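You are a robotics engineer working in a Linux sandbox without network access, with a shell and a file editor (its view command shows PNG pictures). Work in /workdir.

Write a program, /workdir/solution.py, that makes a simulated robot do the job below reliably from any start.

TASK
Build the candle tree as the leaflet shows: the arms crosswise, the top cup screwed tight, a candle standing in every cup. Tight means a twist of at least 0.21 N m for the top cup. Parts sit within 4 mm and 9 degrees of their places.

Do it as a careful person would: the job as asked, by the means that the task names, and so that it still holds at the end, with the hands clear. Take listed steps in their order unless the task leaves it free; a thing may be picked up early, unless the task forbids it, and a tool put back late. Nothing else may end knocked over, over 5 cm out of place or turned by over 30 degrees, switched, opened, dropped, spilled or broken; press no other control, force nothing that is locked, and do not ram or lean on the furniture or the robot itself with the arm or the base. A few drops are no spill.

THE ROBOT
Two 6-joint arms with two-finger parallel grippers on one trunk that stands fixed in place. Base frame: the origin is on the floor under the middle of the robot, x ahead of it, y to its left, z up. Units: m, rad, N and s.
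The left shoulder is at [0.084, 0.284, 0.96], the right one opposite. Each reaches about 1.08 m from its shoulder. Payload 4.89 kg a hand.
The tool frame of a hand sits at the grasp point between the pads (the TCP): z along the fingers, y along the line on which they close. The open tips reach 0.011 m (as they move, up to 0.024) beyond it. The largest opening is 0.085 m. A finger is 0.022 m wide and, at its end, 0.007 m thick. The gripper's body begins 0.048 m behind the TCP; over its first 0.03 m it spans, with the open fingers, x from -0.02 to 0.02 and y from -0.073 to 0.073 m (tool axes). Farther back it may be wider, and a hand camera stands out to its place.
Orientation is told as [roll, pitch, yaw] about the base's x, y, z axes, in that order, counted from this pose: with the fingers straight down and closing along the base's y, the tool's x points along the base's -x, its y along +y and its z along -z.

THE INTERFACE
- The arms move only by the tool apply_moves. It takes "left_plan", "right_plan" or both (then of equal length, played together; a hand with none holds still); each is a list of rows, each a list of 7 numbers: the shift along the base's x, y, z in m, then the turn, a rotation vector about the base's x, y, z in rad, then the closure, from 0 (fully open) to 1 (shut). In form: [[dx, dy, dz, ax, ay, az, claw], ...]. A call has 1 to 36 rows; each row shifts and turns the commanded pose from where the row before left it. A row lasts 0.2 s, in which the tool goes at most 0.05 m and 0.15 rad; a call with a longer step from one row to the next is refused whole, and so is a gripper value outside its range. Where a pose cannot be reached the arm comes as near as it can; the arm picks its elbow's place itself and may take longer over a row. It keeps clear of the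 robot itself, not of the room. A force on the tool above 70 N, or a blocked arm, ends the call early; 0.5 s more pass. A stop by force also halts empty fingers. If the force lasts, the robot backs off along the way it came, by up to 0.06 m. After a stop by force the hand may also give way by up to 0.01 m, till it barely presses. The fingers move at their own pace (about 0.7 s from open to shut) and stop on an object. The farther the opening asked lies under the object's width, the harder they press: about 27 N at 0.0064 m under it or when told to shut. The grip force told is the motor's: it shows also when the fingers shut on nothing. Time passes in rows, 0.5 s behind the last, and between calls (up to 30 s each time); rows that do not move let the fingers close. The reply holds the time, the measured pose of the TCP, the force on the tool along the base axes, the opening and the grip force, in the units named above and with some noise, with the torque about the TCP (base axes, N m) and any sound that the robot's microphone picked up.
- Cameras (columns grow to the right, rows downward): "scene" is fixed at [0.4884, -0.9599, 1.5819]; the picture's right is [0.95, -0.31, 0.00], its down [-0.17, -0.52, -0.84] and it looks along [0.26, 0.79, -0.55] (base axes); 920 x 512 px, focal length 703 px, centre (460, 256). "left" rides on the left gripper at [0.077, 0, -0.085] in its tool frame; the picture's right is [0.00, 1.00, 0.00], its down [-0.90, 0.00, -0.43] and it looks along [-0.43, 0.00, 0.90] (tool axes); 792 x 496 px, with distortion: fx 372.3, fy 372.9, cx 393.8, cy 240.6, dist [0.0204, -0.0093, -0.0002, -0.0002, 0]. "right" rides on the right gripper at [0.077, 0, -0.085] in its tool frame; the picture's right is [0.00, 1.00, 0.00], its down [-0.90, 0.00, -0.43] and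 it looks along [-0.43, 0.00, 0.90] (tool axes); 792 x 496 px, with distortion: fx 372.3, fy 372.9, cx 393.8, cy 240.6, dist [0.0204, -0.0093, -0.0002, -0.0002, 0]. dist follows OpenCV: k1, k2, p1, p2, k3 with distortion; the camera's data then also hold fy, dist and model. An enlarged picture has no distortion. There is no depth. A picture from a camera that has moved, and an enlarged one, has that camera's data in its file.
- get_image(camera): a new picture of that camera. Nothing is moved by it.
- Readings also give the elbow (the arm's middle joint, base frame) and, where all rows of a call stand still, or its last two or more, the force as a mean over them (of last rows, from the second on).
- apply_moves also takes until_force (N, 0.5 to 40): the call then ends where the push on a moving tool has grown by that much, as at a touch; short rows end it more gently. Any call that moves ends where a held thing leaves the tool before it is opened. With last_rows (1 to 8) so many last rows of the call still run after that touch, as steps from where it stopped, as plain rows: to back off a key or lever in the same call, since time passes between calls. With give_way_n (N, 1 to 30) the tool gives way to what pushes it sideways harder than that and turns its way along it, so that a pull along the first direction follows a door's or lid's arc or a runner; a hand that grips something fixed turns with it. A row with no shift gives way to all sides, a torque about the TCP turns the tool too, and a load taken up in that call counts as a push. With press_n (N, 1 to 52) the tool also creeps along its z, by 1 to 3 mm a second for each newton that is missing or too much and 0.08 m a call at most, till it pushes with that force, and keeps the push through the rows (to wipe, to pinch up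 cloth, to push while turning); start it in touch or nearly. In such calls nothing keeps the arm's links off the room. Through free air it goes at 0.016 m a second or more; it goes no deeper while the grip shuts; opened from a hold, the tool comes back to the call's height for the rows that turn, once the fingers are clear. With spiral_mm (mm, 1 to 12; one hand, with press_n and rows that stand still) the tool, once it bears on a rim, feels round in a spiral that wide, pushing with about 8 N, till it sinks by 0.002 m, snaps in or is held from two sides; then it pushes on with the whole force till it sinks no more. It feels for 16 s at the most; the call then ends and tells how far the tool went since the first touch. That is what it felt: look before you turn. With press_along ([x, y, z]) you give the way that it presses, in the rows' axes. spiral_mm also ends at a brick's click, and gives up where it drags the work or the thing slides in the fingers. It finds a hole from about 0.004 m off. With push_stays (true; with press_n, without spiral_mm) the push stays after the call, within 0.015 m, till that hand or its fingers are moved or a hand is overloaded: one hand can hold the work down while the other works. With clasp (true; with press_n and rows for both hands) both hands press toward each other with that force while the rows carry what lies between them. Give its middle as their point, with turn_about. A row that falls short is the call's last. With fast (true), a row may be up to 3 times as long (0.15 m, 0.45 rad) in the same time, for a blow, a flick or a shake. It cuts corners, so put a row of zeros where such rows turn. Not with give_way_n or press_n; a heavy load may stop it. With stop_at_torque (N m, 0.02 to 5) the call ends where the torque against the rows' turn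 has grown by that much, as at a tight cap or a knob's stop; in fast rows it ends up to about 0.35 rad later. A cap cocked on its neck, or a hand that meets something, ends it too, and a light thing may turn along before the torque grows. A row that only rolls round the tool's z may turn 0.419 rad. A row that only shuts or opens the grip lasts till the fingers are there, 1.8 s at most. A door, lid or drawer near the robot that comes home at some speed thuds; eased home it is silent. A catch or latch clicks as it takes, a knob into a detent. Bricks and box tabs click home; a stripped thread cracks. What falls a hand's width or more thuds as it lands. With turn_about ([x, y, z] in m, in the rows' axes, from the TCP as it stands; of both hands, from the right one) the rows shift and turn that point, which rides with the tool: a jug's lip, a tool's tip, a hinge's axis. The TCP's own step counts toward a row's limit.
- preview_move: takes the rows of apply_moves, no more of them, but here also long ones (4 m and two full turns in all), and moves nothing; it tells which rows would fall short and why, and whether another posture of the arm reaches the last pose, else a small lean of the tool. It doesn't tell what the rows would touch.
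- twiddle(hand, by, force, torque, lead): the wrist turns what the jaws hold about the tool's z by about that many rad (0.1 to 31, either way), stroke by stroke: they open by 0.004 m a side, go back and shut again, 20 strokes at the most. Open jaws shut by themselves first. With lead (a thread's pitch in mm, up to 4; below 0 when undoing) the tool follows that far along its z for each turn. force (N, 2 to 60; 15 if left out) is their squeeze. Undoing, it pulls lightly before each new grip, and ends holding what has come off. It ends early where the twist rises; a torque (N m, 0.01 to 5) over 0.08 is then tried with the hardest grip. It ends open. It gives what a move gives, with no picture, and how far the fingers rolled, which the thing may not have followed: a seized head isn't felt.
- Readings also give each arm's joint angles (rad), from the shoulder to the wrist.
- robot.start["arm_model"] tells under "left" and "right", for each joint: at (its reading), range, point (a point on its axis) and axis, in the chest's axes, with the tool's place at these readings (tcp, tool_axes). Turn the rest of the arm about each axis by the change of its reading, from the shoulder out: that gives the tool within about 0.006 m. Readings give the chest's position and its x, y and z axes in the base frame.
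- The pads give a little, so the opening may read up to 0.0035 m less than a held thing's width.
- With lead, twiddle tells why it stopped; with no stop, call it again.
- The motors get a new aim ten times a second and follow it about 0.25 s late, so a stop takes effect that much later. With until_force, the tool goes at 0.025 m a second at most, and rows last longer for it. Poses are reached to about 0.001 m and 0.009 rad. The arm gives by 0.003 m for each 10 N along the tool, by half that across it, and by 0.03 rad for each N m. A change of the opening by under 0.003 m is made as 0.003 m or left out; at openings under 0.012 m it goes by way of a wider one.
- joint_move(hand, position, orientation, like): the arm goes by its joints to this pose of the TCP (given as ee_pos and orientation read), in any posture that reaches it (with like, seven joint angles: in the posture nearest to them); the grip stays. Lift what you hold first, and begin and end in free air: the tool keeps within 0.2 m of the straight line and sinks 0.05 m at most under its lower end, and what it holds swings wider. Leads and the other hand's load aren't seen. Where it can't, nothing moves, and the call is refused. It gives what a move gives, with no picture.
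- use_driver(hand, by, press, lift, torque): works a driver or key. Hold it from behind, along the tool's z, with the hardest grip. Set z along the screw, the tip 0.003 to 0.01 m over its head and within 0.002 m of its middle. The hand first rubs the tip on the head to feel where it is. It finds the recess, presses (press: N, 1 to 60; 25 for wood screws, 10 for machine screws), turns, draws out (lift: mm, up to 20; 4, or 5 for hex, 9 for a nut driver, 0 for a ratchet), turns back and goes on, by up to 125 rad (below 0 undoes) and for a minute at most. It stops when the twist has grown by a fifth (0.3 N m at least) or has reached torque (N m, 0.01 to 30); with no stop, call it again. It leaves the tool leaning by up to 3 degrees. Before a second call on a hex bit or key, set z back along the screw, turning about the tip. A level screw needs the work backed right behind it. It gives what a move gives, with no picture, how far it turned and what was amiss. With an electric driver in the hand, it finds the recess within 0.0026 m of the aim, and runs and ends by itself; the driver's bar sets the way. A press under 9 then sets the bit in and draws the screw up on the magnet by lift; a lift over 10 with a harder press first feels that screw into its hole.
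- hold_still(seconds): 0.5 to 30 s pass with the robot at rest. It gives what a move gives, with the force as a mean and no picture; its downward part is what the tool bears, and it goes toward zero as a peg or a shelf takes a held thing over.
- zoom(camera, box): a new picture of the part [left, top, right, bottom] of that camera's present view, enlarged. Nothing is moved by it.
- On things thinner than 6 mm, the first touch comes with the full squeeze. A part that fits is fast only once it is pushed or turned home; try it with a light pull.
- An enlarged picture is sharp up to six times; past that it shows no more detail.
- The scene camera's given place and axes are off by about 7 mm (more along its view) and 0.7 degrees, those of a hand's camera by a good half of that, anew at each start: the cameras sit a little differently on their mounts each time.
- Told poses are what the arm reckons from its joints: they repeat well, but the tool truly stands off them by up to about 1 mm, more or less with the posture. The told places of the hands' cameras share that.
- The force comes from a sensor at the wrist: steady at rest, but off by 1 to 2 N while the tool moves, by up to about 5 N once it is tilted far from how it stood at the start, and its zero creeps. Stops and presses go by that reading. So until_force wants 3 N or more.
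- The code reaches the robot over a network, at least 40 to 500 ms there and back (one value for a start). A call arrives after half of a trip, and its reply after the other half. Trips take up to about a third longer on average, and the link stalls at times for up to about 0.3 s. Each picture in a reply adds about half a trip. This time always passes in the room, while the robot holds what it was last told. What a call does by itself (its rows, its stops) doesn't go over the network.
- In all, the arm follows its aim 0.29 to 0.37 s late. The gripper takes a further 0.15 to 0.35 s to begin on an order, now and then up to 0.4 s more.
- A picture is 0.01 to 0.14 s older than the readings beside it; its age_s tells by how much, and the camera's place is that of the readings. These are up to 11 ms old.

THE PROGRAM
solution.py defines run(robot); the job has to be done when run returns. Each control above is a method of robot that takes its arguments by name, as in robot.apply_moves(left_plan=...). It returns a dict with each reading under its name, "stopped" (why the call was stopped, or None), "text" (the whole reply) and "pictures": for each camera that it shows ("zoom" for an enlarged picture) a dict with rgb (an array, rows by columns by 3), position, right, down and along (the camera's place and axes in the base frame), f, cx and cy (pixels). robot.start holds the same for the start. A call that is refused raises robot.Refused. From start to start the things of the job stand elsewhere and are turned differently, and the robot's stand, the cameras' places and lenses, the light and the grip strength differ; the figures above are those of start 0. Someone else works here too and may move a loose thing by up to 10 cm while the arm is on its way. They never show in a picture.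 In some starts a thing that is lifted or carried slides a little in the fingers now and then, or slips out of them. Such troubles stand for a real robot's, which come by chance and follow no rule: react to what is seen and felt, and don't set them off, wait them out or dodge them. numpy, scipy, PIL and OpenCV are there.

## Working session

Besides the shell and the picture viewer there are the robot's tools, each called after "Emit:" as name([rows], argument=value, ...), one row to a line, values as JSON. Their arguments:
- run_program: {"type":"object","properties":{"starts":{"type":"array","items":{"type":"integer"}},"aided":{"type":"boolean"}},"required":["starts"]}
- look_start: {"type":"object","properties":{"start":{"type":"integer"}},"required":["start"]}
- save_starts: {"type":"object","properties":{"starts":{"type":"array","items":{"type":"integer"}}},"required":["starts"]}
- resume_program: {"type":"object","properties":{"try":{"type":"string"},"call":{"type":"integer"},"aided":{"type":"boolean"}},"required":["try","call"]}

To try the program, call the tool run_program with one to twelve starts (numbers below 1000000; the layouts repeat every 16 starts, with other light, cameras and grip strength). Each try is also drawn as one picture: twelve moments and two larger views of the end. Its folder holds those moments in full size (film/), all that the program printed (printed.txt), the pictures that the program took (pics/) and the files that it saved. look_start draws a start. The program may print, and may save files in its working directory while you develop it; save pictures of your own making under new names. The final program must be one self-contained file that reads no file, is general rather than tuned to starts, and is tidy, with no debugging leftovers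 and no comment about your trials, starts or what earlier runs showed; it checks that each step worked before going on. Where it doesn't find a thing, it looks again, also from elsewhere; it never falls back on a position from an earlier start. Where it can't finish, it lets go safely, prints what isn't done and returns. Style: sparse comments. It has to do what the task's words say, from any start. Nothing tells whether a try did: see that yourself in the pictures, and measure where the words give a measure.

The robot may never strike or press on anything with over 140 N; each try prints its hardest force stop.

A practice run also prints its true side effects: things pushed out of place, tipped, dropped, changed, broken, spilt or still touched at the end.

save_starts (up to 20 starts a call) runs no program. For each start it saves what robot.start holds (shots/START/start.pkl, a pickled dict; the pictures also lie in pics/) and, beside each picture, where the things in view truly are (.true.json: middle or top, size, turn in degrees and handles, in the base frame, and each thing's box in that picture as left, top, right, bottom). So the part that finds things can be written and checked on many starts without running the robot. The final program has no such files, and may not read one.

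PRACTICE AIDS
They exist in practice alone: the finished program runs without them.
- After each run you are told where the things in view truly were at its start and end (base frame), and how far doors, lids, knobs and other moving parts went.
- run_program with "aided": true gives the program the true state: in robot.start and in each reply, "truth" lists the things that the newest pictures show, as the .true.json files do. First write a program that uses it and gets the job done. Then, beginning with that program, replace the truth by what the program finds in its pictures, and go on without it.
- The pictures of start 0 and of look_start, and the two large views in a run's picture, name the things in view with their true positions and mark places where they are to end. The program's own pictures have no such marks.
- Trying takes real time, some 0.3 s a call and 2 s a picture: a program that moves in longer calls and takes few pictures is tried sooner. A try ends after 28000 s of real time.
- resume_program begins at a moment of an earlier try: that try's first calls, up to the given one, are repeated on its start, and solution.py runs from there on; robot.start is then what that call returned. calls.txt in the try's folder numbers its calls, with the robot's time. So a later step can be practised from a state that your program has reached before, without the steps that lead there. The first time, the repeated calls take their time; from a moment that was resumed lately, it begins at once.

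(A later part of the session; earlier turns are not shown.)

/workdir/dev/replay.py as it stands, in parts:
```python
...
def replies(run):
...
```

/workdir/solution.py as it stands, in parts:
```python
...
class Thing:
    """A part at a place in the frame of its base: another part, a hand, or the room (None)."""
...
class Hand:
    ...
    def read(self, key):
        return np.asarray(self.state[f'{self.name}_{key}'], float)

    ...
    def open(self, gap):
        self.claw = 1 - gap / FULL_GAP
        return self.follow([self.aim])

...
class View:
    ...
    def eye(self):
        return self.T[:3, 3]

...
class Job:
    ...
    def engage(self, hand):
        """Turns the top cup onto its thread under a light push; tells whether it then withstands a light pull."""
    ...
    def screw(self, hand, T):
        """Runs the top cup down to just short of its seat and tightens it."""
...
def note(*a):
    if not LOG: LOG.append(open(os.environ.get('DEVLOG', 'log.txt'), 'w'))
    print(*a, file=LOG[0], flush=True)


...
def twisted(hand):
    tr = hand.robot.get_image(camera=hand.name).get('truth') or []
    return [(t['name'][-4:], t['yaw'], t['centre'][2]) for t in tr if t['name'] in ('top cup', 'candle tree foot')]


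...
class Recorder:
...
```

```bash
cd /workdir && cat dev/p3_sight.py dev/p4_fit.py dev/p5_find.py
```

```text
def rim(z, radius, slopes=(90,), x=0.0):
    """Samples of a round edge: place, direction, and two normals that must face the eye for it to show."""
    a = np.linspace(0, 2 * np.pi, int(np.clip(radius * 3000, 12, 90)), endpoint=False)
    out = np.stack([np.cos(a), np.sin(a), 0 * a], 1)
    normals = [np.cos(s * DEG) * out + np.sin(s * DEG) * Z for s in (slopes[0], slopes[-1])]
    return np.stack([x * X + z * Z + radius * out, np.cross(Z, out), *normals], 1)


def crease(a, b, normals, count=None):
    a, b = np.array(a, float), np.array(b, float)
    count = count or int(np.clip(norm(b - a) / 0.003, 2, 40))
    return np.array([[a + (i + 0.5) / count * (b - a), unit(b - a), normals[0], normals[-1]] for i in range(count)])


def copies(edges, *maps):
    return np.concatenate([np.concatenate(edges) @ np.array(M, float).T for M in maps])


QUARTERS = spin(np.arange(4) * np.pi / 2)[:, :3, :3]


def arm_edges(span):
    border = [(0, 0.014), (0.016, 0.014), (0.028, 0.01), (span - 0.026, 0.01), (span - 0.013, 0.015)]
    side = [crease([*a, z], [*b, z], normals) for a, b in zip(border, border[1:])
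            for z, normals in ((ARM_THICK, [Z]), (0, [Y - 0.15 * Z]))]
    hole = [crease([0.0044, -0.0035, ARM_THICK], [0.0044, 0.0035, ARM_THICK], [Z], 5)]
    cups = [rim(CUP_RIM, radius, x=x) for x in (-span, span) for radius in (0.0139, 0.0116)]
    return np.concatenate([copies(side, *(np.diag([i, j, 1]) for i in (1, -1) for j in (1, -1))), copies(hole, *QUARTERS), *cups])


def rod_edges():
    corners = [crease([0.004, y, 0.04], [0.004, y, SQUARE_TOP], normals, 14)
               for y, side in ((-0.0033, -Y), (0.0033, Y)) for normals in ([X + side, -X], [X, X + side])]
    return copies(corners + [crease([0.004, -0.003, SQUARE_TOP], [0.004, 0.003, SQUARE_TOP], [X + 2 * Z], 8)], *QUARTERS)


SHEET = apply(frame(turn=-27 * DEG * X), np.array([[-0.21, 0, 0], [0.21, 0, 0], [0.21, 0, 0.297], [-0.21, 0, 0.297]]))
EDGES = {
    'foot': np.concatenate([rim(0.0011, 0.0598, (0,)), rim(0.0105, 0.0598, (22, 180)), rim(0.012, 0.0562, (0,)),
                            rim(0.017, 0.056, (50, 180)), rim(ROD_TOP, 0.002), rod_edges()]),
    'bead': np.concatenate([rim(z, radius, slopes) for z, up in ((0, -1), (BEAD_HEIGHT, 1)) for radius, slopes in
                            ((0.0069, [90 * up]), (0.009, [90 * up, 180 + 58 * up]), (0.009, [58 * up, -90 * up]))]),
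    'top cup': np.concatenate([rim(TOP_CUP_HEIGHT, 0.0144), rim(TOP_CUP_HEIGHT, 0.0144, (0, -90)), rim(TOP_CUP_HEIGHT, 0.0116),
                               rim(0.002, 0.0156, (0,)), rim(0.002, 0.0156, (-90, 180))]),
    'candle': np.concatenate([rim(0, 0.01, (0,)), rim(0, 0.01, (-90, 180)), rim(0.076, 0.0098, (45, 180))]),
    'leaflet': np.concatenate([crease(a, b, [Z]) for a, b in zip(SHEET, np.roll(SHEET, 1, 0))]),
    **{kind: arm_edges(span) for kind, span in SPAN.items()},
}
# Smooth round faces, whose outline depends on the viewpoint: x, then height and radius at both ends.
CONES = {
    'foot': [(0, 0.153, 0.003, 0.163, 0.003)],
    'top cup': [(0, 0.002, 0.0158, 0.018, 0.0158), (0, 0.021, 0.0144, 0.034, 0.0144)],
    'candle': [(0, 0.002, 0.01, 0.075, 0.01), (0, 0.077, 0.009, 0.083, 0.002)],
    **{kind: [(x, 0.013, 0.0139, 0.026, 0.0139) for x in (-span, span)] for kind, span in SPAN.items()},
}


def outline(kind, eye):
    """Places and directions of the edges of a part that face an eye, in the part's frame."""
    edges = EDGES[kind]
    found = [edges[(np.einsum('nij,nj->ni', edges[:, 2:], eye - edges[:, 0]) > 0).all(1), :2]]
    for x, low, r_low, high, r_high in CONES.get(kind, []):
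        to_eye = eye - [x, 0, low]
        cosine = (r_low + (r_high - r_low) / (high - low) * to_eye[2]) / np.hypot(*to_eye[:2])
        for sign in (1, -1) if abs(cosine) < 0.9 else ():
            out = spin(np.arctan2(to_eye[1], to_eye[0]) + sign * np.arccos(cosine))[:3, 0]
            found.append(crease([x, 0, low] + r_low * out, [x, 0, high] + r_high * out, [Z], int((high - low) / 0.002) + 2)[:, :2])
    if kind == 'bead':
        to_eye = eye - BEAD_HEIGHT / 2 * Z
        lift = BEAD_RADIUS ** 2 / norm(to_eye)
        ring = rim(lift, np.sqrt(BEAD_RADIUS ** 2 - lift ** 2))[:, :2] @ Rotation.align_vectors([to_eye], [Z])[0].as_matrix().T
        ring = ring[np.abs(ring[:, 0, 2]) < BEAD_HEIGHT / 2 - 0.0005]
        found.append(ring + [BEAD_HEIGHT / 2 * Z, 0 * Z])
    return np.concatenate(found).swapaxes(0, 1)


def camera_pose(picture):
    axes = np.transpose([picture['right'], picture['down'], picture['along']])
    return frame(picture['position'], Rotation.from_matrix(axes).as_rotvec())


class View:
    """One picture, with the camera that took it."""

    def __init__(self, picture, hand):
        self.hand, self.tool = hand, hand.T
        self.told = camera_pose(picture)
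        self.error = np.eye(4)  # of the arm's reckoning in this posture
        self.focal = np.array([picture['f'], picture.get('fy', picture['f'])])
        self.centre = np.array([picture['cx'], picture['cy']]) - 0.5
        self.distortion = picture.get('dist', np.zeros(5))
        self.rgb = np.array(picture['rgb'], np.uint8)
        balls = finger_balls(hand.gap)
        self.finger_balls = apply(self.tool, balls[:, :3]), balls[:, 3]
        self.load = hand.held.solids() if hand.held else []

    @property
    def T(self):
        return self.told @ self.hand.mount @ self.error

    @property
    def eye(self):
        return self.T[:3, 3]

    def project(self, points):
        """Pixels of points; those that are far out of view get a pixel outside the picture."""
        T = self.T
        local = (points - T[:3, 3]) @ T[:3, :3]
        depth = np.maximum(local[..., 2], 1e-3)
        x, y = np.clip(local[..., 0] / depth, -2, 2), np.clip(local[..., 1] / depth, -2, 2)
        k1, k2, p1, p2, k3 = self.distortion
        rr = np.minimum(x * x + y * y, 2.2)
        radial = 1 + rr * (k1 + rr * (k2 + rr * k3))
        bent = [x * radial + 2 * p1 * x * y + p2 * (rr + 2 * x * x), y * radial + 2 * p2 * x * y + p1 * (rr + 2 * y * y)]
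        return (np.stack(bent, -1) * self.focal + self.centre).astype(np.float32)

    def sample(self, points, how=cv2.INTER_LINEAR):
        return np.float32(cv2.remap(self.rgb, self.project(points), None, how, borderMode=cv2.BORDER_REPLICATE))

    def sees(self, points, solids=(), margin=4):
        pixels = self.project(points)
        seen = ((pixels > margin) & (pixels < np.array(self.rgb.shape[1::-1]) - margin)).all(1)
        rays, lengths = unit(self.eye - points), norm(self.eye - points, axis=1)
        centres, radii = self.finger_balls
        offsets = centres - points[:, None]
        along = np.clip(np.einsum('nkj,nj->nk', offsets, rays), 0, lengths[:, None])
        seen &= (norm(offsets - along[..., None] * rays[:, None], axis=2) > radii + 0.0005).all(1)
        if seen.any() and solids:
            steps = np.minimum(np.arange(0.003, 0.25, 0.004), lengths[seen, None])
            seen[seen] = distance_to(solids, points[seen, None] + steps[..., None] * rays[seen, None], 0.0).min(1) > -0.0005
        return seen

    def tints(self):
        """Redness, yellowness and brightness of each pixel."""
        logs = np.log(cv2.GaussianBlur(np.float32(self.rgb), (0, 0), 1) + 10)
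        return np.dstack([logs[..., 0] - logs[..., 1], logs[..., 1] - logs[..., 2], logs[..., 2]])

    def colours(self):
        """The same, against the table's colour in this picture."""
        tints = self.tints()
        samples = tints[::3, ::3].reshape(-1, 3)
        wood = samples[(np.abs(samples - self.hand.wood) < [0.12, 0.2, 0.5]).all(1)]
        return np.float16(tints - (np.median(wood, 0) if len(wood) > 500 else self.hand.wood))

    def uncovered(self, things):
        """Mask of the pixels that show neither the fingers nor one of the things."""
        mask = np.ones(self.rgb.shape[:2], np.uint8)
        centres, radii = self.finger_balls
        for pixel, radius in zip(self.project(centres), (radii + 0.002) * self.focal[0] / norm(centres - self.eye, axis=1)):
            cv2.circle(mask, pixel.astype(int).tolist(), int(1.3 * radius), 0, -1)
        ring = spin(np.arange(12) * np.pi / 6 + np.pi / 12)[:, :3, 0]
        for T, size in solids_of(things):
            flat = np.sign(ring) * size[:3] + (size[3] + 0.003) * ring
            corners = apply(T, np.vstack([flat + sign * (size[2] + 0.002) * Z for sign in (1, -1)]))
            corners = corners[(corners - self.eye) @ self.T[:3, 2] > 0.01]
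            if len(corners) > 2:
                cv2.fillConvexPoly(mask, cv2.convexHull(self.project(corners).astype(np.int32)), 0)
        return mask

    def edges(self, kind, T, solids, reach):
        """For the visible outline of a part: the colour steps found across it, within reach."""
        points, directions = outline(kind, apply(inv(T), self.eye[None])[0])
        points, directions = apply(T, points), directions @ T[:3, :3].T
        normals = np.cross(directions, unit(points - self.eye))
        keep = self.sees(points, solids) & (norm(normals, axis=1) > 0.15)
        if keep.sum() < 8:
            return None
        points, normals = points[keep], unit(normals[keep])
        pixel = (points - self.eye) @ self.T[:3, 2] / self.focal[0]
        step = np.maximum(0.6 * pixel, reach / 30)
        half = int(reach / np.median(step)) + 7
        across = step[:, None] * np.arange(-half, half + 1)
        lines = points[:, None] + across[..., None] * normals[:, None]
        along = (2 * step[:, None] * np.cross(normals, unit(points - self.eye)))[:, None]
        colours = sum(self.sample(lines + k * along) for k in (-1, 0, 1)) / 3
        change = colours[:, 3:] - colours[:, :-3]
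        relative = change / ((colours[:, 3:] + colours[:, :-3]) / 2 + 20)
        shade = relative.mean(2)
        strength = np.sqrt(shade ** 2 + 6 * ((relative - shade[..., None]) ** 2).sum(2))
        size = norm(change, axis=2) + 1e-6
        before, here, after = size[:, :-2], size[:, 1:-1], size[:, 2:]
        peak = (here >= before) & (here > after)
        shift = np.where(peak, (after - before) / np.maximum(2 * (2 * here - before - after), 1e-6), 0)
        strength = peak * strength[:, 1:-1] ** 2
        return points, normals, pixel, across[:, 2:-3] + (0.5 + shift) * step[:, None], strength / (strength + 0.2 ** 2)


def rod_turn(views, foot):
    """The turn of the square rod, from where its long edges show in enlarged views."""
    across, turns = np.arange(-140, 141) * 0.00005, np.arange(90) * DEG
    corners = apply(spin(turns[:, None] + np.arange(4) * np.pi / 2), np.array([[0.004, -0.0033, 0], [0.004, 0.0033, 0]])).reshape(90, 8, 3)
    score = np.zeros(90)
    for view in views:
        to_eye = (view.eye - foot.T[:3, 3]) * [1, 1, 0]
        side = np.cross(Z, unit(to_eye))
        points = foot.T[:3, 3] + across[:, None] * side + np.linspace(0.06, 0.137, 64)[:, None, None] * Z
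        strip = view.sample(points, cv2.INTER_CUBIC).reshape(4, 16, -1, 3).mean(1)
        steps = np.sqrt(norm(np.gradient(cv2.GaussianBlur(strip, (7, 1), 1.5), axis=1), axis=2)).mean(0)
        for i, near in enumerate(corners @ unit(to_eye)):
            at = corners[i] @ side / (1 - near / norm(to_eye))
            ends = [at.argmin(), at.argmax()]
            shown = at[near >= np.interp(at, at[ends], near[ends]) - 1e-9]
            pattern = np.exp(-0.5 * ((across[12:-12, None] - shown) / 0.00012) ** 2).max(1)
            score[i] += np.correlate(steps - np.median(steps), unit(pattern)).max()
    return turns[score.argmax()]


def twist(points, normals, T):
    """How a small shift and turn of frame T, in its own axes, moves points along their normals."""
    return np.hstack([normals @ T[:3, :3], np.cross(points - T[:3, 3], normals) @ T[:3, :3]])


def spread(shift, turn):
    return np.r_[np.broadcast_to(shift, 3), np.broadcast_to(turn, 3)].astype(float)


class Unknown:
    """A pose to be fitted; it may depart from its first value by about sigma, along the axes of a frame."""

    def __init__(self, owner, key, axes, sigma):
        self.owner, self.key, self.axes, self.sigma = owner, key, axes, sigma
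        self.first, self.change = getattr(owner, key), np.zeros(6)
        self.local = self.first @ inv(owner.T) @ axes if key == 'place' else axes

    def move(self, change):
        self.change = self.change + change
        setattr(self.owner, self.key, self.local @ frame(self.change[:3], self.change[3:]) @ inv(self.local) @ self.first)


def resting(thing, shift=0.01, turn=0.3, height=0.0003, tilt=0.001):
    return Unknown(thing, 'place', frame(thing.middle), spread([shift, shift, height], [tilt, tilt, turn]))


def fit(views, parts, reach, others=(), shared=(), level=None):
    """Moves the unknowns till the parts' outlines lie on edges; returns each part's share of matched outline."""
    unknowns = [*parts, *shared]
    at = {id(u.owner): slice(6 * i, 6 * i + 6) for i, u in enumerate(unknowns)}
    prior = np.diag(np.concatenate([u.sigma for u in unknowns]) ** 2)
    if level:
        heights = np.arange(len(parts)) * 6 + 2
        prior[np.ix_(heights, heights)] += level ** 2
    stiffness = inv(prior)
    things = {*others, *(u.owner for u in parts)}
    for window in (reach, reach / 3, 0):
        rows = []
        for part, view in itertools.product(parts, views):
            thing = part.owner
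            solids = solids_of(things - {thing}) + view.load * (thing.base is not view.hand)
            found = view.edges(thing.kind, thing.T, solids, 2 * window + 0.0006)
            if found:
                points, normals, pixel, offsets, strength = found
                J = np.zeros((len(points), len(prior)))
                for carrier in parts:
                    if carries(carrier.owner, thing):
                        J[:, at[id(carrier.owner)]] = twist(points, normals, carrier.axes @ frame(carrier.change[:3]))
                for owner in (view, view.hand):
                    if id(owner) in at:
                        J[:, at[id(owner)]] = -twist(points, normals, view.T)
                rows.append((thing, view, J, np.hypot(0.6 * pixel, 0.0002), offsets, strength))
        so_far, step = np.concatenate([u.change for u in unknowns]), np.zeros(len(prior))
        for width in np.geomspace(1, 0.25, 7) * window:
            A, b = stiffness.copy(), -stiffness @ so_far
            support = {part.owner: [] for part in parts}
            for thing, view, J, noise, offsets, strength in rows:
                miss = offsets - (J @ step)[:, None]
                weights = strength * np.exp(-0.5 * miss ** 2 / (noise ** 2 + width ** 2)[:, None])
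                total = weights.sum(1) + 1e-9
                trust = total / (total + 0.15) / (4 * noise ** 2 + width ** 2)
                A += J.T @ (trust[:, None] * J)
                b += J.T @ (trust * (weights * offsets).sum(1) / total)
                support[thing].append(total / (total + 0.15))
            step = np.linalg.solve(A, b)
        for u in unknowns:
            u.move(step[at[id(u.owner)]])
    return [np.concatenate(shares).sum() / (sum(map(len, shares)) + 10) if shares else 0.0 for shares in support.values()]


SEEN, FOUND = 0.5, 0.6  # share of its outline that must lie on edges: for a part where it is expected, and elsewhere
IN_RACK = frame(RACK_FLOOR * Z)


def ramp(value, low, high):
    return np.clip((value - low) / (high - low), 0, 1)


def likeness(kind, colours):
    """How much each pixel looks like the stuff that a thing is made of."""
    red, yellow, bright = np.moveaxis(np.float32(colours), -1, 0)
    if kind == 'leaflet':
        return ramp(-yellow, 0.2, 0.3) * ramp(bright, 0, 0.3)
    if kind == 'candle':
        return ramp(yellow, 0.15, 0.35) * ramp(-red, -0.17, -0.07)
    brass = ramp(yellow, 0.35, 0.65) * ramp(red, 0.08, 0.2)
    paint = ramp(red - yellow, 0.35, 0.6)
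    return brass if kind == 'top cup' else paint if kind == 'foot' else np.maximum(paint, brass)


def marks(kind):
    """Points within a thing, and how far beside them its surroundings begin."""
    if kind == 'leaflet':
        return np.array([x * X + s * (SHEET[2] - SHEET[1]) for x in np.linspace(-0.2, 0.2, 9) for s in (0.04, 0.3, 0.55)]), 0.025
    if kind in SPAN:
        return np.array([[x, y, 0.01] for x in np.linspace(-1, 1, 13) * (SPAN[kind] + 0.006) for y in (-0.005, 0.005)]), 0.018
    if kind == 'candle':
        return np.array([[x, 0, z] for z in (0.026, 0.042, 0.058, 0.072) for x in (-0.003, 0.003)]), 0.02
    height, radius = (0.018, 0.044) if kind == 'foot' else (0.016, 0.009)
    return rim(height, radius)[::3, 0], 0.016 + radius / 4


def rests(kind):
    """The ways in which a part can rest on the table, upright first."""
    if kind in ('foot', 'leaflet'):
        return [np.eye(4)]
    if kind in SPAN:
        return [np.eye(4), frame(CUP_RIM * Z, np.pi * X), frame([0, ARM_THICK / 2, 0.015], np.pi / 2 * X)]
    lying = frame([-HEIGHT[kind] / 2, 0, WIDTH[kind] / 2], np.pi / 2 * Y)
    return [np.eye(4), lying] + [frame(HEIGHT[kind] * Z, np.pi * X)] * (kind == 'top cup')


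def racked(thing, table):
    return thing.kind == 'candle' and thing.base is None and lean(thing.T) < 0.5 and thing.T[2, 3] > table.height + RACK_FLOOR / 2


class Map:
    """What some views show over the table, seen from above, leaving out the known things."""

    def __init__(self, views, known, table, cell):
        self.views, self.cell = views, cell
        xs, ys = (np.arange(low - 0.01, high + 0.01, cell) for low, high in zip(table.low, table.high))
        self.grid = np.stack(np.broadcast_arrays(xs[:, None], ys, 0.0), -1)
        self.masks = [view.uncovered(known) for view in views]
        self.solids = solids_of(known)

    def votes(self, kind, heights):
        """Mean likeness at some heights, and whether any view shows the place."""
        total = np.zeros((len(heights), *self.grid.shape[:2], 2), np.float32)
        for view, mask in zip(self.views, self.masks):
            layers = np.dstack([likeness(kind, view.colours) * mask, mask])
            for level, height in zip(total, heights):
                level += cv2.remap(layers, view.project(self.grid + height * Z), None, cv2.INTER_LINEAR)
        return total[..., 0] / np.maximum(total[..., 1], 1e-3), np.minimum(total[..., 1], 1)

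    def slopes(self, height):
        """Mean rise in brightness along x and along y."""
        total = 0
        for view, mask in zip(self.views, self.masks):
            bright = np.where(mask, view.colours @ np.float32([1 / 3, 2 / 3, 1]), np.nan)
            slope = np.gradient(cv2.remap(bright, view.project(self.grid + height * Z), None, cv2.INTER_LINEAR, borderValue=np.nan))
            total = total + np.array([np.nan_to_num(slope), np.isfinite(slope)])
        return total[0] / np.maximum(total[1], 1)

    def bead_scores(self, height):
        """Beads are nearly as pale as the table, so they are told by their sharp round outline."""
        centres, total = self.grid + height * Z, 0
        for view, mask in zip(self.views, self.masks):
            pale = view.colours @ np.float32([-2, -2, 1])
            dy, dx = np.gradient(cv2.GaussianBlur(pale, (0, 0), 0.8) - cv2.GaussianBlur(pale, (0, 0), 3))
            rays = unit(centres - view.eye)
            right = unit(np.cross(view.T[:3, 1], rays))
            middle, u, v = (view.project(centres + BEAD_RADIUS * d) for d in (0, right, np.cross(rays, right)))
            for c, s in spin(np.arange(16) * np.pi / 8)[:, :2, 0].astype(np.float32):
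                step = cv2.dilate(ramp(-c * dx - s * dy, 0.015, 0.05), np.ones((4, 4)))
                total = total + cv2.remap(np.dstack([step * mask, mask]), middle + c * (u - middle) + s * (v - middle), None, cv2.INTER_LINEAR)
        return total[..., 0] / (total[..., 1] + 6) * (distance_to(self.solids, centres) > 0.012)

    def colour_scores(self, kind, rest):
        """Likeness within a thing less that around it, at the best turn for each place."""
        inside, reach = marks(kind)
        inside = apply(rest, inside)
        around = (inside[:, None] + reach * spin(np.arange(8) * np.pi / 4)[:, :3, 0]).reshape(-1, 3)
        around = around[distance_to(Thing(kind, rest).solids(), around) > 0.005]
        points, n = np.vstack([inside, around[::len(around) // 40 + 1]]), len(inside)
        heights, layer = np.unique(np.round(points[:, 2] / 0.004), return_inverse=True)
        votes, seen = self.votes(kind, heights * 0.004)
        cells = np.argwhere(cv2.blur(votes[layer[norm(inside[:, :2], axis=1).argmin()]], (7, 7)) > 0.25)
        turns = np.arange(1 if kind in WIDTH and abs(rest[2, 2]) > 0.9 else 72) * 5 * DEG
        scores = []
        for offsets in apply(spin(turns), points):
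            at = np.clip(cells[:, None] + np.round(offsets[:, :2] / self.cell).astype(int), 0, np.array(votes.shape[1:]) - 1)
            weight = seen[layer, at[..., 0], at[..., 1]]
            value = weight * votes[layer, at[..., 0], at[..., 1]]
            scores.append(value[:, :n].sum(1) / np.maximum(weight[:, :n].sum(1), 0.7 * n)
                          - (value[:, n:].sum(1) + 1) / (weight[:, n:].sum(1) + 2))
        best = np.zeros((2, *votes.shape[1:]))
        best[:, cells[:, 0], cells[:, 1]] = np.max(scores, 0), turns[np.argmax(scores, 0)]
        return best

    def matches(self, kind, rest, count):
        """Poses that may suit a thing which rests as given (its height included), the likeliest first."""
        if kind == 'bead':
            score, turn = self.bead_scores(Thing(kind, rest).middle[2]), np.zeros(self.grid.shape[:2])
        else:
            score, turn = self.colour_scores(kind, rest)
        extra_turns = spin(np.arange(8 if kind == 'bead' and lean(rest) > 1 else 1) * np.pi / 8)
        for _ in range(count):
            best = np.unravel_index(score.argmax(), score.shape)
            if score[best] > 0.15:
                yield from frame(self.grid[best], turn[best] * Z) @ extra_turns @ rest
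            score[norm(self.grid - self.grid[best], axis=2) < max(0.02, 5 * self.cell)] = 0


class Table:
    def __init__(self):
        self.height = 0.75
        self.low, self.high = np.array([0.4, -0.8]), np.array([1.3, 0.9])

    def find_edges(self, views, foot):
        """The front edge and the ends are the sharpest drops in brightness around the foot."""
        plan = Map(views, [foot], Table(), 0.005)
        xs, ys = plan.grid[:, 0, 0], plan.grid[0, :, 1]
        along_x, along_y = plan.slopes(self.height)
        front = xs[(np.median(along_x[:, np.abs(ys) < 0.45], 1) * (xs < foot.T[0, 3] - 0.02)).argmax()]
        rise = np.median(along_y[np.abs(xs - front - 0.2) < 0.15], 0)
        self.low = np.array([front, ys[(rise * (ys < foot.T[1, 3])).argmax()]])
        self.high[1] = ys[(rise * (ys > foot.T[1, 3])).argmin()]

    def margin(self, T):
        return np.minimum(T[..., :2, 3] - self.low, self.high - T[..., :2, 3]).min(-1)


def find(kind, views, known, table, ways, count=1):
    """The best-fitting things of a kind that the views show besides the known ones."""
    plan = Map(views, known, table, 0.008 if kind == 'leaflet' else 0.0025)
    found = []
    for rest in ways:
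        for T in plan.matches(kind, raised(rest, table.height), 2 * count + 3):
            thing = Thing(kind, T)
            rack = [Thing('rack', frame([*T[:2, 3], table.height]))] * (rest is IN_RACK)
            support, = fit(views, [resting(thing, turn=0.5)], 1.6 * plan.cell, known + rack)
            if table.margin(frame(thing.middle)) > 0.015:
                found.append((support - 0.03 * (lean(rest) > 1), thing))
    found.sort(key=lambda pair: -pair[0])
    things = []
    for support, thing in found:
        if support > (0.4 if kind == 'leaflet' else FOUND) and all(norm(thing.middle - other.middle) > 0.018 for other in things):
            things.append(thing)
    note('find', kind, [(round(q, 2), t.middle.round(3), round(lean(t.T) / DEG)) for q, t in found if t in things[max(count - 2, 0):count]], 'rest', [(round(q, 2), t.middle.round(3), round(lean(t.T) / DEG), any(norm(t.middle - o.middle) < 0.018 for o in things[:count])) for q, t in found if t not in things[:count] and all(norm(t.middle - o.middle) > 0.018 or abs(lean(t.T) - lean(o.T)) > 1 for o in things[:count])][:2])  #dev
    return things[:count]
```

```bash
cd /workdir && cat dev/p6_plan.py dev/p8_dev.py dev/build.py dev/sub.py
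```

```text
def symmetries(kind):
    """Turns of a part that make no difference."""
    count = 2 if kind in SPAN else 4 if kind == 'foot' else 24
    turns = spin(np.arange(count) * 2 * np.pi / count)
    return np.concatenate([turns, turns @ frame(BEAD_HEIGHT * Z, np.pi * X)]) if kind == 'bead' else turns


def alike(T, kind):
    turns = symmetries(kind)
    return T @ turns[turns[:, 2, 2] > 0]


def grips(thing, to_table):
    """Ways to hold a thing: a cost, the thing's pose in the tool's frame, and its width between the pads."""
    kind, lying = thing.kind, bool(abs(thing.T[2, 2]) < 0.5)

    def grip(x, height, tilt, yaw=0.0, width=WIDTH.get(kind), above=0.0015, cost=0.0):
        stands = [(height, abs(tilt))] + [(width / 2, 90 - abs(tilt))] * lying
        depth = max(0.0235 - (z - above - 0.008 * np.sin(t * DEG)) / np.cos(t * DEG) for z, t in stands)
        tool = pointing([x, 0, height], yaw, tilt * DEG) @ frame([-0.004 * np.sin(tilt * DEG), 0, -max(depth, 0.008)])
        return cost + 0.0002 * abs(tilt), inv(tool), width

    height = 0.062 if kind == 'candle' else 0.014
    if kind == 'foot':
        return [grip(0, 0.12, tilt) for tilt in (0, 15, 30)]
    if kind in SPAN:
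        neck = min(0.044, SPAN[kind] - 0.028)
        ways = [grip(0, 0.008, tilt, width=0.028) for tilt in (0, 12, 22, 30, -12, -22)]
        ways += [grip(x, 0.008, tilt, width=0.022, cost=0.007) for tilt in (0, 15, 30) for x in (neck, -neck)]
        return ways + [grip(SPAN[kind], 0.02, tilt, yaw * np.pi / 6, 0.028, above=0.013, cost=0.012)
                       for tilt in (0, 20) for yaw in range(12) if to_table]
    if lying:
        return [grip(0, height, tilt) for tilt in (45, -45, 55, -55, 65, -65)]
    if kind == 'top cup':
        return [grip(0, 0.016, tilt, above=0.004) for tilt in ((0, 12, 24, 36) if to_table else (0,))]
    return [grip(0, height, tilt) for tilt in (0, 12, 24, 30, 36, 42)]


def rate(hand, poses, rise, gap, solids, table):
    """Scores of tool poses that are come to from straight above; below zero where they won't do."""
    score = np.full(len(poses), -1.0)
    ways = raised(poses[:, None], np.linspace(0, max(rise, HOVER), int(rise / 0.025) + 4))
    spare, roll = (a.reshape(ways.shape[:2]) for a in hand.posture(ways.reshape(-1, 4, 4))[:2])
    usable = (spare.min(1) > 0) & (np.abs(poses[:, 2, 1]) < 0.3) & (poses[:, 2, 2] < -0.3)
    if usable.any():
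        fingers, body = (a.reshape(usable.sum(), -1).min(1) for a in
                         hand.room(ways[usable].reshape(-1, 4, 4), finger_balls(gap), solids, table.height))
        worth = (0.01 + np.minimum(body, 0.012) + 3 * np.minimum(fingers, 0.005) + np.minimum(spare[usable].min(1), 0.02) / 2
                 + 0.001 * (np.pi - np.abs(roll[usable, 0])))
        score[usable] = np.where((fingers > 0.001) & (body > 0.003), worth, -1)
    return score


def best_pose(hand, poses, grip, width, rise, solids, table):
    """Of the poses that a thing may have, the one best for this grip: score, pose and opening of the fingers."""
    best = -1, None, None
    for extra, cost in ((0.02, 0), (0.013, 0.004), (0.008, 0.01)):
        if best[0] < AMPLE - cost:
            scores = rate(hand, poses @ inv(grip), rise, width + extra, solids, table) - cost
            if scores.max() > max(best[0], 0):
                best = scores.max(), poses[scores.argmax()], width + extra
    return best


@dataclasses.dataclass
class Transfer:
    score: float
    hand: Hand
    thing: Thing
    grip: np.ndarray
    width: float
    source: np.ndarray  # the thing's pose, turned as it is to be gripped
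    opening: float
    spot: np.ndarray = None  # where it goes, if that is a place on the table


def plan(hands, thing, goals, rise, things, table, to_table=False):
    """The best way for one hand to take a thing and set it down in one of the goal poses, or None."""
    solids = solids_of(other for other in things if other is not thing)
    best = Transfer(0, *[None] * 6)
    for (cost, grip, width), hand in itertools.product(sorted(grips(thing, to_table), key=lambda way: way[0]), hands):
        if best.score < AMPLE - cost:
            score, source, opening = best_pose(hand, thing.T @ symmetries(thing.kind), grip, width, HOVER, solids, table)
            if score - cost > best.score:
                score = min(score, best_pose(hand, goals, grip, width, rise, solids, table)[0]) - cost
                if score > best.score:
                    best = Transfer(score, hand, thing, grip, width, source, opening)
    return best if best.hand else None


def free_spots(hands, thing, things, table):
    """Upright poses for a thing on the table, with room around it and in easy reach, the best first."""
    xs, ys = (np.arange(low, high, 0.03) for low, high in zip(table.low, table.high))
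    turns = np.arange(6 if thing.kind in SPAN else 1) * np.pi / 6
    spots = np.array([frame([x, y, table.height]) @ spin(turn) for x in xs for y in ys for turn in turns])
    balls = part_balls(thing.kind)
    points = apply(spots, balls[:, :3])
    solids = solids_of(other for other in things if other is not thing)
    room = np.minimum(*(distance_to(solids, points + height * Z, 0.12) - balls[:, 3] for height in (0, 0.08))).min(1)
    reach = np.max([norm(spots[:, :2, 3] - hand.shoulder[:2], axis=1) for hand in hands], 0)
    merit = room - 0.1 * flat_distance(spots, thing.T) - np.maximum(reach - 0.86, 0)
    merit[(room < 0.02) | (table.margin(frame(points)).min(1) < 0.05)] = -np.inf
    while merit.max() > -np.inf:
        spot = spots[merit.argmax()]
        yield spot
        merit[(flat_distance(spots, spot) < 0.05) & (spots[:, 0, 0] == spot[0, 0])] = -np.inf


def relay(hands, thing, goals, rise, things, table):
    """A transfer to a spot on the table from which the thing can be brought to its goal (if it has one), or None."""
    others = [other for other in things if other is not thing]
    for spot in itertools.islice(free_spots(hands, thing, things, table), 12):
        transfer = plan(hands, thing, alike(spot, thing.kind), HOVER, things, table, to_table=True)
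        onward = transfer if goals is None else transfer and plan(hands, Thing(thing.kind, spot), goals, rise, others, table)
        if onward:
            return dataclasses.replace(transfer, score=min(transfer.score, onward.score), spot=spot)
    return None


def choose(hands, kind, goal, rise, things, table):
    """The best transfer that brings a loose thing of this kind to the goal or nearer to it, or None."""
    loose = sorted((t for t in things if t.kind == kind and t.base is None), key=lambda t: flat_distance(t.T, goal))
    best = None
    for way, enough in ((plan, 0.025), (relay, 0)):
        for thing in loose:
            option = way(hands, thing, alike(goal, kind), rise, things, table)
            if option and (best is None or option.score > best.score + 0.001):
                best = option
            if best and best.score > AMPLE - 0.004:
                break
        if best and best.score > enough:
            break
    return best


@dataclasses.dataclass
class Step:
    kind: str
    on: str
    place: np.ndarray
    rise: float  # how far above its place the part is clear of rod or cup

    def fulfilled(self, things):
        thing = Thing(self.kind, self.place)
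        thing.base = first(self.on, things)
        return thing


def leaflet_steps(quarter):
    steps, height = [], DOME
    for kind in STACK:
        place = spin((quarter + (kind == 'medium arm')) * np.pi / 2) @ frame(height * Z)
        steps.append(Step(kind, 'foot', place, ROD_TOP + 0.008 - height))
        height += HEIGHT[kind]
    steps += [Step('candle', arm, frame([x, 0, ARM_THICK]), 0.023) for arm, span in SPAN.items() for x in (span, -span)]
    return steps + [Step('candle', 'top cup', frame(TOP_CUP_FLOOR * Z), 0.023)]


def first(kind, things):
    return next((thing for thing in things if thing.kind == kind), None)


def clearance(kind, T, things):
    balls = part_balls(kind)
    return (distance_to(solids_of(things), apply(T, balls[:, :3])) - balls[:, 3]).min(-1)


def in_the_way(site, things):
    return [t for t in things if t.kind in STACK and t.base is None and clearance('foot', site, [t]) < 0.02]


def set_aside(hands, thing, site, things, table):
    """A transfer that takes a thing away from where the foot is to go, or None."""
    return relay(hands, thing, None, 0, things + [Thing('foot', site)], table)


def rehearse(hands, site, quarter, things, table, least):
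    """The score of the hardest step if the tree is built at this site; gives up once it falls to the least."""
    things = [Thing(t.kind, t.T) for t in things]
    foot, worst = first('foot', things), 1
    if flat_distance(site, foot.T) > 0.01:
        for thing in in_the_way(site, things):
            transfer = set_aside(hands, thing, site, things, table)
            if transfer is None:
                return -1
            thing.put(transfer.spot)
        if not plan(hands, foot, alike(site, 'foot'), HOVER, things, table):
            return -1
        foot.put(site)
    for step in leaflet_steps(quarter):
        base = first(step.on, things)
        goal = base.T @ step.place
        if not any(t.kind == step.kind and t.base is None for t in things):
            things.append(step.fulfilled(things))
            continue
        transfer = choose(hands, step.kind, goal, step.rise, things, table)
        trace(step.kind, transfer)  #dev
        if transfer is None or transfer.score <= least:
            return -1
        transfer.thing.put(goal, base)
        if clearance(step.kind, goal, [t for t in things if not carries(foot, t)]) < 0.012:
            return -1
        worst = min(worst, transfer.score)
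    return worst


def choose_site(hands, foot, things, table):
    """Where the foot should stand, as near as may be to where it is, and along which of its axes the long arm goes."""
    shifts = np.array([[x, y, 0] for x in np.arange(-8, 9) for y in np.arange(-8, 9)]) * 0.025
    sites, moved = frame(shifts) @ foot.T, shifts.any(1)
    cost = moved * (0.008 + 0.03 * norm(shifts, axis=1) + [0.003 * len(in_the_way(site, things)) for site in sites])
    reach = np.min([norm(sites[:, :2, 3] - hand.shoulder[:2], axis=1) for hand in hands], 0)
    room = clearance('foot', sites, [t for t in things if t.kind not in ('foot', *STACK)])
    usable = (reach < 0.875) & (~moved | (room > 0.03) & (table.margin(sites) > 0.09))
    order = [i for i in np.argsort(cost) if usable[i]][:40]
    best = 0, next((sites[i] for i in order if reach[i] < 0.8), foot.T), 0
    for i, quarter in itertools.product(order, (0, 1)):
        if best[0] > AMPLE - 0.009 - cost[i]:
            break
        score = rehearse(hands, sites[i], quarter, things, table, best[0] + cost[i]) - cost[i]
        if score > best[0]:
            best = score, sites[i], quarter
    return best[1:]


import os, pickle, time
np.set_printoptions(precision=3, suppress=True, linewidth=400, legacy='1.25')
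LAST = {}
NAMES = {'candle tree foot': 'foot', 'birch bead': 'bead', 'beeswax candle': 'candle'}
LOG = []
T0 = time.time()


def note(*a):
    if not LOG: LOG.append(open(os.environ.get('DEVLOG', 'log.txt'), 'w'))
    print(*a, file=LOG[0], flush=True)


def trace(*a): pass


def audit(thing):
    tr = [t for t in LAST.get('truth') or [] if NAMES.get(t['name'], t['name']) == thing.kind]
    if not tr: return ''
    c = (thing.T @ np.r_[0, 0, {'foot': 0.0825, 'bead': 0.014, 'candle': 0.042, 'top cup': 0.0175}.get(thing.kind, 0.0135), 1])[:3]
    t = min(tr, key=lambda t: norm(c - t['centre']))
    period = 90 if thing.kind == 'foot' else 180
    yaw = f" yaw {(heading(thing.T) / DEG - t['yaw'] + period / 2) % period - period / 2:.1f}" if thing.kind in (*SPAN, 'foot') else ''
    return f"[err {np.round((c - t['centre']) * 1000, 1)}{yaw} lean {lean(thing.T) / DEG:.1f} true {t['tilt']}]"


def twisted(hand):
    tr = hand.robot.get_image(camera=hand.name).get('truth') or []
    return [(t['name'][-4:], t['yaw'], t['centre'][2]) for t in tr if t['name'] in ('top cup', 'candle tree foot')]


def audit_all(job):
    note('things', [(t.kind, t.T[:3, 3].round(3).tolist(), round(heading(t.T) / DEG), round(lean(t.T) / DEG)) for t in job.things], 'missing', job.missing())


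class Recorder:
    def __init__(self, robot):
        self.robot, self.start, self.Refused = robot, robot.start, robot.Refused
        self.n, self.file = 0, None
        if not os.environ.get('DEVLOG'):
            self.file = open('replies.pkl', 'wb')
            self.keep(robot.start)

    def keep(self, r):
        if self.file:
            pickle.dump({**r, 'pictures': {k: {a: b for a, b in p.items() if a != 'rgb'} for k, p in (r.get('pictures') or {}).items()}}, self.file)
            self.file.flush()

    def __getattr__(self, control):
        def call(**o):
            self.n += 1
            r = getattr(self.robot, control)(**o)
            self.keep(r)
            if r.get('pictures') and r.get('truth') is not None: LAST['truth'] = r['truth']
            h = 'left' if 'left_plan' in o or 'left' in (o.get('hand'), o.get('camera')) else 'right'
            extra = [l[:200] for l in r['text'].split('\n') if not l.startswith(('time', 'left', 'right', 'chest'))] if not r.get('pictures') else []
            opt = {k: v for k, v in o.items() if not k.endswith('_plan') and k not in ('hand', 'camera')}
            g = lambda k: np.array(r.get(f'{h}_{k}', 0))
            if r.get('pictures'): note(f"      #{self.n} {control} {o['camera']} wall {time.time() - T0:.0f} cpu {time.process_time():.0f}")
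            else: note(f"      #{self.n} t={r.get('time')} {h[0]} {control[:5]} n={len(o.get(h + '_plan', []))} {opt or ''} p={g('ee_pos')} F={g('force')} M={g('ft_torque')} gap={g('finger_gap')} {extra or ''}")
            return r
        return call
import glob, re, sys
final = 'final' in sys.argv
text = ''.join(open(f).read() for f in sorted(glob.glob('/workdir/dev/p[1-8]_*.py')) if not (final and 'p8' in f))
if final:
    text = ''.join(l for l in text.splitlines(True) if not l.rstrip().endswith('#dev'))
compile(text, 'solution.py', 'exec')
open('/workdir/solution.py', 'w').write(text)
print(len(text.splitlines()), 'lines')
def sub(path, pairs):
    path = '/workdir/dev/' + path
    s = open(path).read()
    for a, b in pairs:
        assert s.count(a) >= 1, (path, a)
        s = s.replace(a, b)
    open(path, 'w').write(s)
def between(path, a, b, new):
    path = '/workdir/dev/' + path
    s = open(path).read()
    i = s.index(a); j = s.index(b, i) if b else len(s)
    open(path, 'w').write(s[:i] + new + s[j:])
```

```bash
cd /workdir && grep -n -A32 "^take top cup" runs/019_start34/log.txt | cut -c1-260 | head -70; cat dev/t_screw.py; ls runs | tail -15
```

```text
316:take top cup right 0.046 tilt 12 0.05160000000000001 0.0316 [ 0.944 -0.096  0.74 ] relay
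317-      #167 t=421.6 r apply n=1  p=[ 0.419 -0.42   1.05 ] F=[ 0.3  0.  -0.3] M=[ 0.    0.05 -0.01] gap=0.052 
318-      #168 t=426.1 l apply n=18  p=[0.42  0.42  1.049] F=[ 0.  -0.2  0.4] M=[ 0.02 -0.02 -0.01] gap=0.048 
319-      #169 t=431.5 r apply n=23  p=[ 0.942 -0.095  0.819] F=[ 0.5  0.1 -0.4] M=[-0.05  0.08 -0.01] gap=0.0524 
320-      #170 get_image right wall 532 cpu 38
321-      settled by [-0.196 -0.329 -0.095]
322-  loose top cup 0.71 [-0.574  0.2   -0.037] -0.0 [err [-0.8 -0.4  0.8] lean 0.0 true 0]
323-      #171 t=434.9 r apply n=11 {'until_force': 6} p=[ 0.942 -0.095  0.769] F=[ 0.5  0.  -0.4] M=[-0.03  0.07  0.03] gap=0.052 
324-      #172 get_image right wall 535 cpu 38
325-      settled by [-0.092 -0.353  0.019]
326-  loose top cup 0.75 [ 0.315  0.053 -0.061] -0.0 [err [-0.5 -0.3  0.7] lean 0.1 true 0]
327-      #173 t=436.7 r apply n=1  p=[ 0.942 -0.095  0.769] F=[ 0.4  0.  -0.3] M=[-0.05  0.11  0.02] gap=0.0316 
328-      #174 t=438.5 r apply n=5  p=[ 0.942 -0.095  0.804] F=[ 0.3  0.  -2.2] M=[-0.03  0.03  0.  ] gap=0.0316 
329-      #175 t=443.9 r apply n=22  p=[ 0.637 -0.09   0.799] F=[-0.2  0.3 -1.7] M=[-0.05 -0.04 -0.01] gap=0.0316 
330-      #176 get_image right wall 545 cpu 38
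331-      settled by [-0.279  0.271 -0.19 ]
332-  held top cup 0.74 [-0.443 -0.162  0.201] [-0.029 -0.714  0.035] [err [-0.9 -0.2 -0.1] lean 0.4 true 0]
333-      #177 t=446.1 r apply n=5  p=[ 0.638 -0.091  0.788] F=[-0.1  0.1 -1.5] M=[-0.03  0.    0.01] gap=0.0316 
334-      #178 t=448.6 r apply n=9 {'until_force': 4} p=[ 0.638 -0.091  0.769] F=[-0.3  0.   0.2] M=[-0.04 -0.01 -0.02] gap=0.0316 ["stopped in row 9 (right hand): the force on the tool changed by as much as was asked; the commanded pose now lies on the row's 
335-  lower short 0.5 [ 0.065 -0.285]
336-  lower short 0.5 [ 0.065 -0.285]
337-  lower short 0.5 [ 0.065 -0.285]
338-      #179 t=450.0 r apply n=1  p=[ 0.638 -0.091  0.769] F=[-0.5  0.3 -0.2] M=[-0.06 -0.04 -0.02] gap=0.052 
339-      #180 t=452.2 r apply n=7  p=[ 0.638 -0.09   0.819] F=[ 0.1  0.1 -1.2] M=[-0.03  0.02  0.  ] gap=0.052 
340-      #181 get_image right wall 552 cpu 38
341-      settled by [-0.052  0.314 -0.342]
342-  loose top cup 0.73 [-0.257  0.067  0.007] 0.0 [err [-0.3  0.1  0.2] lean 0.0 true 0]
343:take top cup left 0.048 tilt 0 0.05160000000000001 0.0316 [ 0.64 -0.09  0.74] 
344-      #182 t=454.2 l apply n=1  p=[0.42  0.42  1.049] F=[-0.1 -0.9  0.4] M=[ 0.13 -0.03  0.01] gap=0.052 
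345-      #183 t=458.2 r apply n=16  p=[ 0.42  -0.42   1.051] F=[ 0.5  0.4 -0.5] M=[-0.04  0.11  0.01] gap=0.052 
346-      #184 t=463.0 l apply n=20  p=[ 0.639 -0.09   0.817] F=[-0.3 -0.1  0.4] M=[ 0.02 -0.04  0.02] gap=0.052 
347-      #185 get_image left wall 560 cpu 38
348-      settled by [ 0.316 -0.213  0.119]
349-  loose top cup 0.73 [ 0.72 -0.52 -0.03] 0.0 [err [ 0.5 -0.5  0.2] lean 0.0 true 0]
350-      #186 t=466.4 l apply n=11 {'until_force': 6} p=[ 0.64  -0.09   0.767] F=[-0.3  0.5  0.4] M=[-0.06 -0.03  0.01] gap=0.052 
351-      #187 get_image left wall 563 cpu 38
352-      settled by [ 0.319 -0.49  -0.089]
353-  loose top cup 0.75 [-0.04   0.006  0.056] -0.0 [err [ 0.4 -0.4  0.2] lean 0.0 true 0]
354-      #188 t=468.4 l apply n=1  p=[ 0.64  -0.09   0.767] F=[-0.4  0.5  0.4] M=[-0.04 -0.09  0.02] gap=0.0316 
355-      #189 t=470.2 l apply n=5  p=[ 0.64  -0.09   0.802] F=[ 0.3 -0.1 -0.6] M=[0.05 0.03 0.01] gap=0.0316 
356-      #190 t=477.7 l apply n=33  p=[0.848 0.139 0.948] F=[-0.1 -0.2 -0.7] M=[ 0.03 -0.04  0.02] gap=0.0316 
357-      #191 get_image left wall 575 cpu 39
358-      settled by [-0.255 -0.793 -0.046]
359-  held top cup 0.78 [ 0.068  0.042 -0.093] [ 0.039 -0.851  0.003] [err [-0.2 -0.7 -0.7] lean 1.2 true 0]
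360-  tree [('foot', 0.73, [-0.1, -0.7, 0.0], -0.0), ('bead', 0.4, [0.4, 0.4, -0.0], 0.0), ('long arm', 0.75, [-0.8, -0.4, 0.2], -0.8), ('bead', 0.48, [0.1, 0.1, -0.0], 0.0), ('medium arm', 0.77, [0.1, 0.1, -0.0], 0.0), ('bead', 0.53, [0.2, 0.1, -0.0], 0.0), (
361-      #192 t=480.3 l apply n=6  p=[0.872 0.114 0.945] F=[-0.1  0.  -1. ] M=[0.01 0.   0.  ] gap=0.0316 
362-      #193 get_image left wall 578 cpu 39
363-      settled by [-0.268 -0.748 -0.175]
364-  held top cup 0.78 [ 0.064 -0.003 -0.062] [0.016 0.008 0.001] [err [-0.6 -1.2 -0.3] lean 0.7 true 0]
365-  tree [('foot', 0.77, [-0.0, 0.1, 0.0], -0.0), ('bead', 0.41, [0.2, 0.1, -0.0], -0.0), ('long arm', 0.77, [-0.0, 0.0, -0.0], 0.0), ('bead', 0.59, [0.0, 0.0, 0.0], -0.0), ('medium arm', 0.78, [-0.1, -0.0, 0.1], 0.1), ('bead', 0.65, [0.0, 0.0, 0.0], -0.0), 
366-  base [err [ 0.6 -1.4  0.3] yaw -1.0 lean 0.1 true 0]
367-      #194 t=482.6 l apply n=4  p=[0.871 0.112 0.94 ] F=[-0.2 -0.2 -0.6] M=[ 0.03 -0.02  0.  ] gap=0.0316 
368-      #195 t=484.9 l apply n=8 {'until_force': 4} p=[0.871 0.112 0.925] F=[ 0.  -0.7  0.7] M=[ 0.1  -0.01  0.03] gap=0.0316 ["stopped in row 8 (left hand): the force on the tool changed by as much as was asked; the commanded pose now lies on the row's line
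369-  lower short -0.2 [-0.315  0.425]
370-  lower short -0.2 [-0.315  0.425]
371-  lower short -0.2 [-0.315  0.425]
372-  lower short -0.2 [-0.315  0.425]
373-      #196 t=487.1 l apply n=36 {'press_n': 6} p=[0.871 0.112 0.925] F=[-3.2  2.7  4.4] M=[-0.11  0.03  0.05] gap=0.0316 
374-      #197 t=488.4 l apply n=2  p=[0.871 0.112 0.925] F=[-2.8  2.7  4. ] M=[-0.12  0.05  0.04] gap=0.0316 
375-      #198 t=491.0 l apply n=10 {'until_force': 9} p=[0.871 0.112 0.925] F=[-1.4  1.2 -4.7] M=[0.03 0.04 0.03] gap=0.0316 ["stopped in row 10 (left hand): the force on the tool changed by as much as was asked; the commanded pose now lies on the row's line,


def show(robot):
    for t in robot.get_image(camera='scene').get('truth', []):
        if 'cup' in t['name'] or 'foot' in t['name'] or 'short' in t['name']: print('   T', t['name'], t['centre'], t['yaw'], t['tilt'], t['foot_top_z'])


def run(robot):
    R = Hand(robot, 'right'); R.claw = 1
    R.open(0.045)
    goal = R.aim.copy(); goal[:3, 3] = [0.716, 0.101, 0.926]
    R.slide(goal)
    for k in range(3):
        R.call('twiddle', hand='right', by=31, force=15, torque=0.3, lead=1.0)
        print(R.state['text'].split('chest axes')[1])
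        show(robot)
        if 'twist' in R.state['text']: break
    R.aim = R.pose; R.open(0)
    for k in range(14):
        R.follow([R.aim @ spin(0.02 * (i + 1)) for i in range(3)])
    show(robot)
016_start19
017_start24
018_start18
019_start32
019_start34
019_start35
019_start37
019_start38
019_start40
019_start41
019_start42
019_start43
019_start45
019_start46
019_start47
```

```bash
cd /workdir && cat > dev/t_screw2.py <<'EOF'


def run(robot):
    robot = Recorder(robot)
    job = Job.__new__(Job)
    st = dict(robot.start)
    s0 = pickle.load(open('/workdir/runs/019_start34/replies.pkl', 'rb'))
    st['arm_model'] = s0['arm_model']; st['pictures'] = s0['pictures']
    robot.start = st
    hand = Hand(robot, 'left')
    hand.claw = 1
    job.things = [Thing('foot', np.eye(4))]
    hand.held, hand.width = Thing('top cup', np.eye(4)), 0.0316
    note(twisted(hand))
    note(job.engage(hand))
    note(twisted(hand))
    job.screw(hand, np.eye(4))
    note(twisted(hand), job.tight)
EOF
python - <<'EOF'
import pickle
s0=pickle.load(open('/workdir/runs/019_start34/replies.pkl','rb'))
print(s0.keys())
EOF
python dev/build.py && cp solution.py /tmp/solution_full.py && cat dev/t_screw2.py >> solution.py
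```

```text
dict_keys(['stopped', 'text', 'time', 'left_ee_pos', 'left_orientation', 'left_force', 'left_ft_torque', 'left_finger_gap', 'left_grip_force', 'left_joint angles', 'left_elbow', 'right_ee_pos', 'right_orientation', 'right_force', 'right_ft_torque', 'right_finger_gap', 'right_grip_force', 'right_joint angles', 'right_elbow', 'chest position', 'chest axes', 'truth', 'pictures', 'arm_model'])
1605 lines
```

```bash
cd /workdir && cat > dev/mk_screw.py <<'EOF'
import pickle, sys, subprocess
import numpy as np
run, hand = sys.argv[1], sys.argv[2]
s0 = pickle.load(open(f'/workdir/runs/{run}/replies.pkl', 'rb'))
def plain(o):
    if isinstance(o, dict): return {k: plain(v) for k, v in o.items()}
    if isinstance(o, (list, tuple, np.ndarray)): return [plain(v) for v in o]
    if isinstance(o, np.generic): return o.item()
    return o
subprocess.run(['python', '/workdir/dev/build.py'])
t = open('/workdir/dev/t_screw2.py').read()
t = t.replace("pickle.load(open('/workdir/runs/019_start34/replies.pkl', 'rb'))", repr(plain({k: s0[k] for k in ('arm_model', 'pictures')}))).replace("'left')", repr(hand) + ')')
open('/workdir/solution.py', 'a').write(t)
EOF
python dev/mk_screw.py 019_start34 left
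```

```text
1605 lines
```

Emit:
resume_program(try="019_start34", call=195, aided=true)

```text
start 34: the program ran to its end; ended at 756 s after 87 calls; force stops 0; side effects: none; picture: runs/020_start34/film.png
truly, at the start (base frame, m): candle tree foot middle [0.897, 0.088, 0.822], turned -61.0 degrees; birch bead middle [0.79, 0.425, 0.754], turned -118.0 degrees; long arm middle [0.654, 0.391, 0.753], turned 97.0 degrees; birch bead middle [0.745, 0.291, 0.754], turned -121.0 degrees; medium arm middle [0.716, 0.143, 0.753], turned 62.0 degrees; birch bead middle [0.958, 0.212, 0.754], turned -4.0 degrees; short arm middle [0.96, 0.545, 0.753], turned 139.0 degrees; beeswax candle middle [0.802, -0.086, 0.788], turned -90.0 degrees; beeswax candle middle [0.802, -0.142, 0.788], turned -90.0 degrees; beeswax candle middle [0.802, -0.198, 0.788], turned -90.0 degrees; beeswax candle middle [0.802, -0.254, 0.788], turned -90.0 degrees; beeswax candle middle [0.858, -0.114, 0.788], turned -90.0 degrees; beeswax candle middle [0.858, -0.17, 0.788], turned -90.0 degrees; beeswax candle middle [0.858, -0.226, 0.788], turned -90.0 degrees; top cup middle [0.944, -0.095, 0.757], turned 86.0 degrees
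truly, at the end (base frame, m): candle tree foot middle [0.873, 0.113, 0.822], turned -63.0 degrees; birch bead middle [0.874, 0.113, 0.826], turned -165.0 degrees; long arm middle [0.873, 0.113, 0.813], turned -66.0 degrees; birch bead middle [0.874, 0.113, 0.866], turned -132.0 degrees; medium arm middle [0.873, 0.113, 0.853], turned 23.0 degrees; birch bead middle [0.873, 0.113, 0.786], turned -20.0 degrees; short arm middle [0.873, 0.113, 0.893], turned 111.0 degrees; beeswax candle middle [0.802, -0.086, 0.788], turned -90.0 degrees; beeswax candle middle [0.802, -0.142, 0.788], turned -90.0 degrees; beeswax candle middle [0.802, -0.198, 0.788], turned -90.0 degrees; beeswax candle middle [0.802, -0.254, 0.788], turned -90.0 degrees; beeswax candle middle [0.858, -0.114, 0.788], turned -90.0 degrees; beeswax candle middle [0.858, -0.17, 0.788], turned -90.0 degrees; beeswax candle middle [0.858, -0.226, 0.788], turned -90.0 degrees; top cup middle [0.873, 0.113, 0.909], turned -7.0 degrees; leaflet middle [1.132, 0.065, 0.873], turned -101.0 degrees
```

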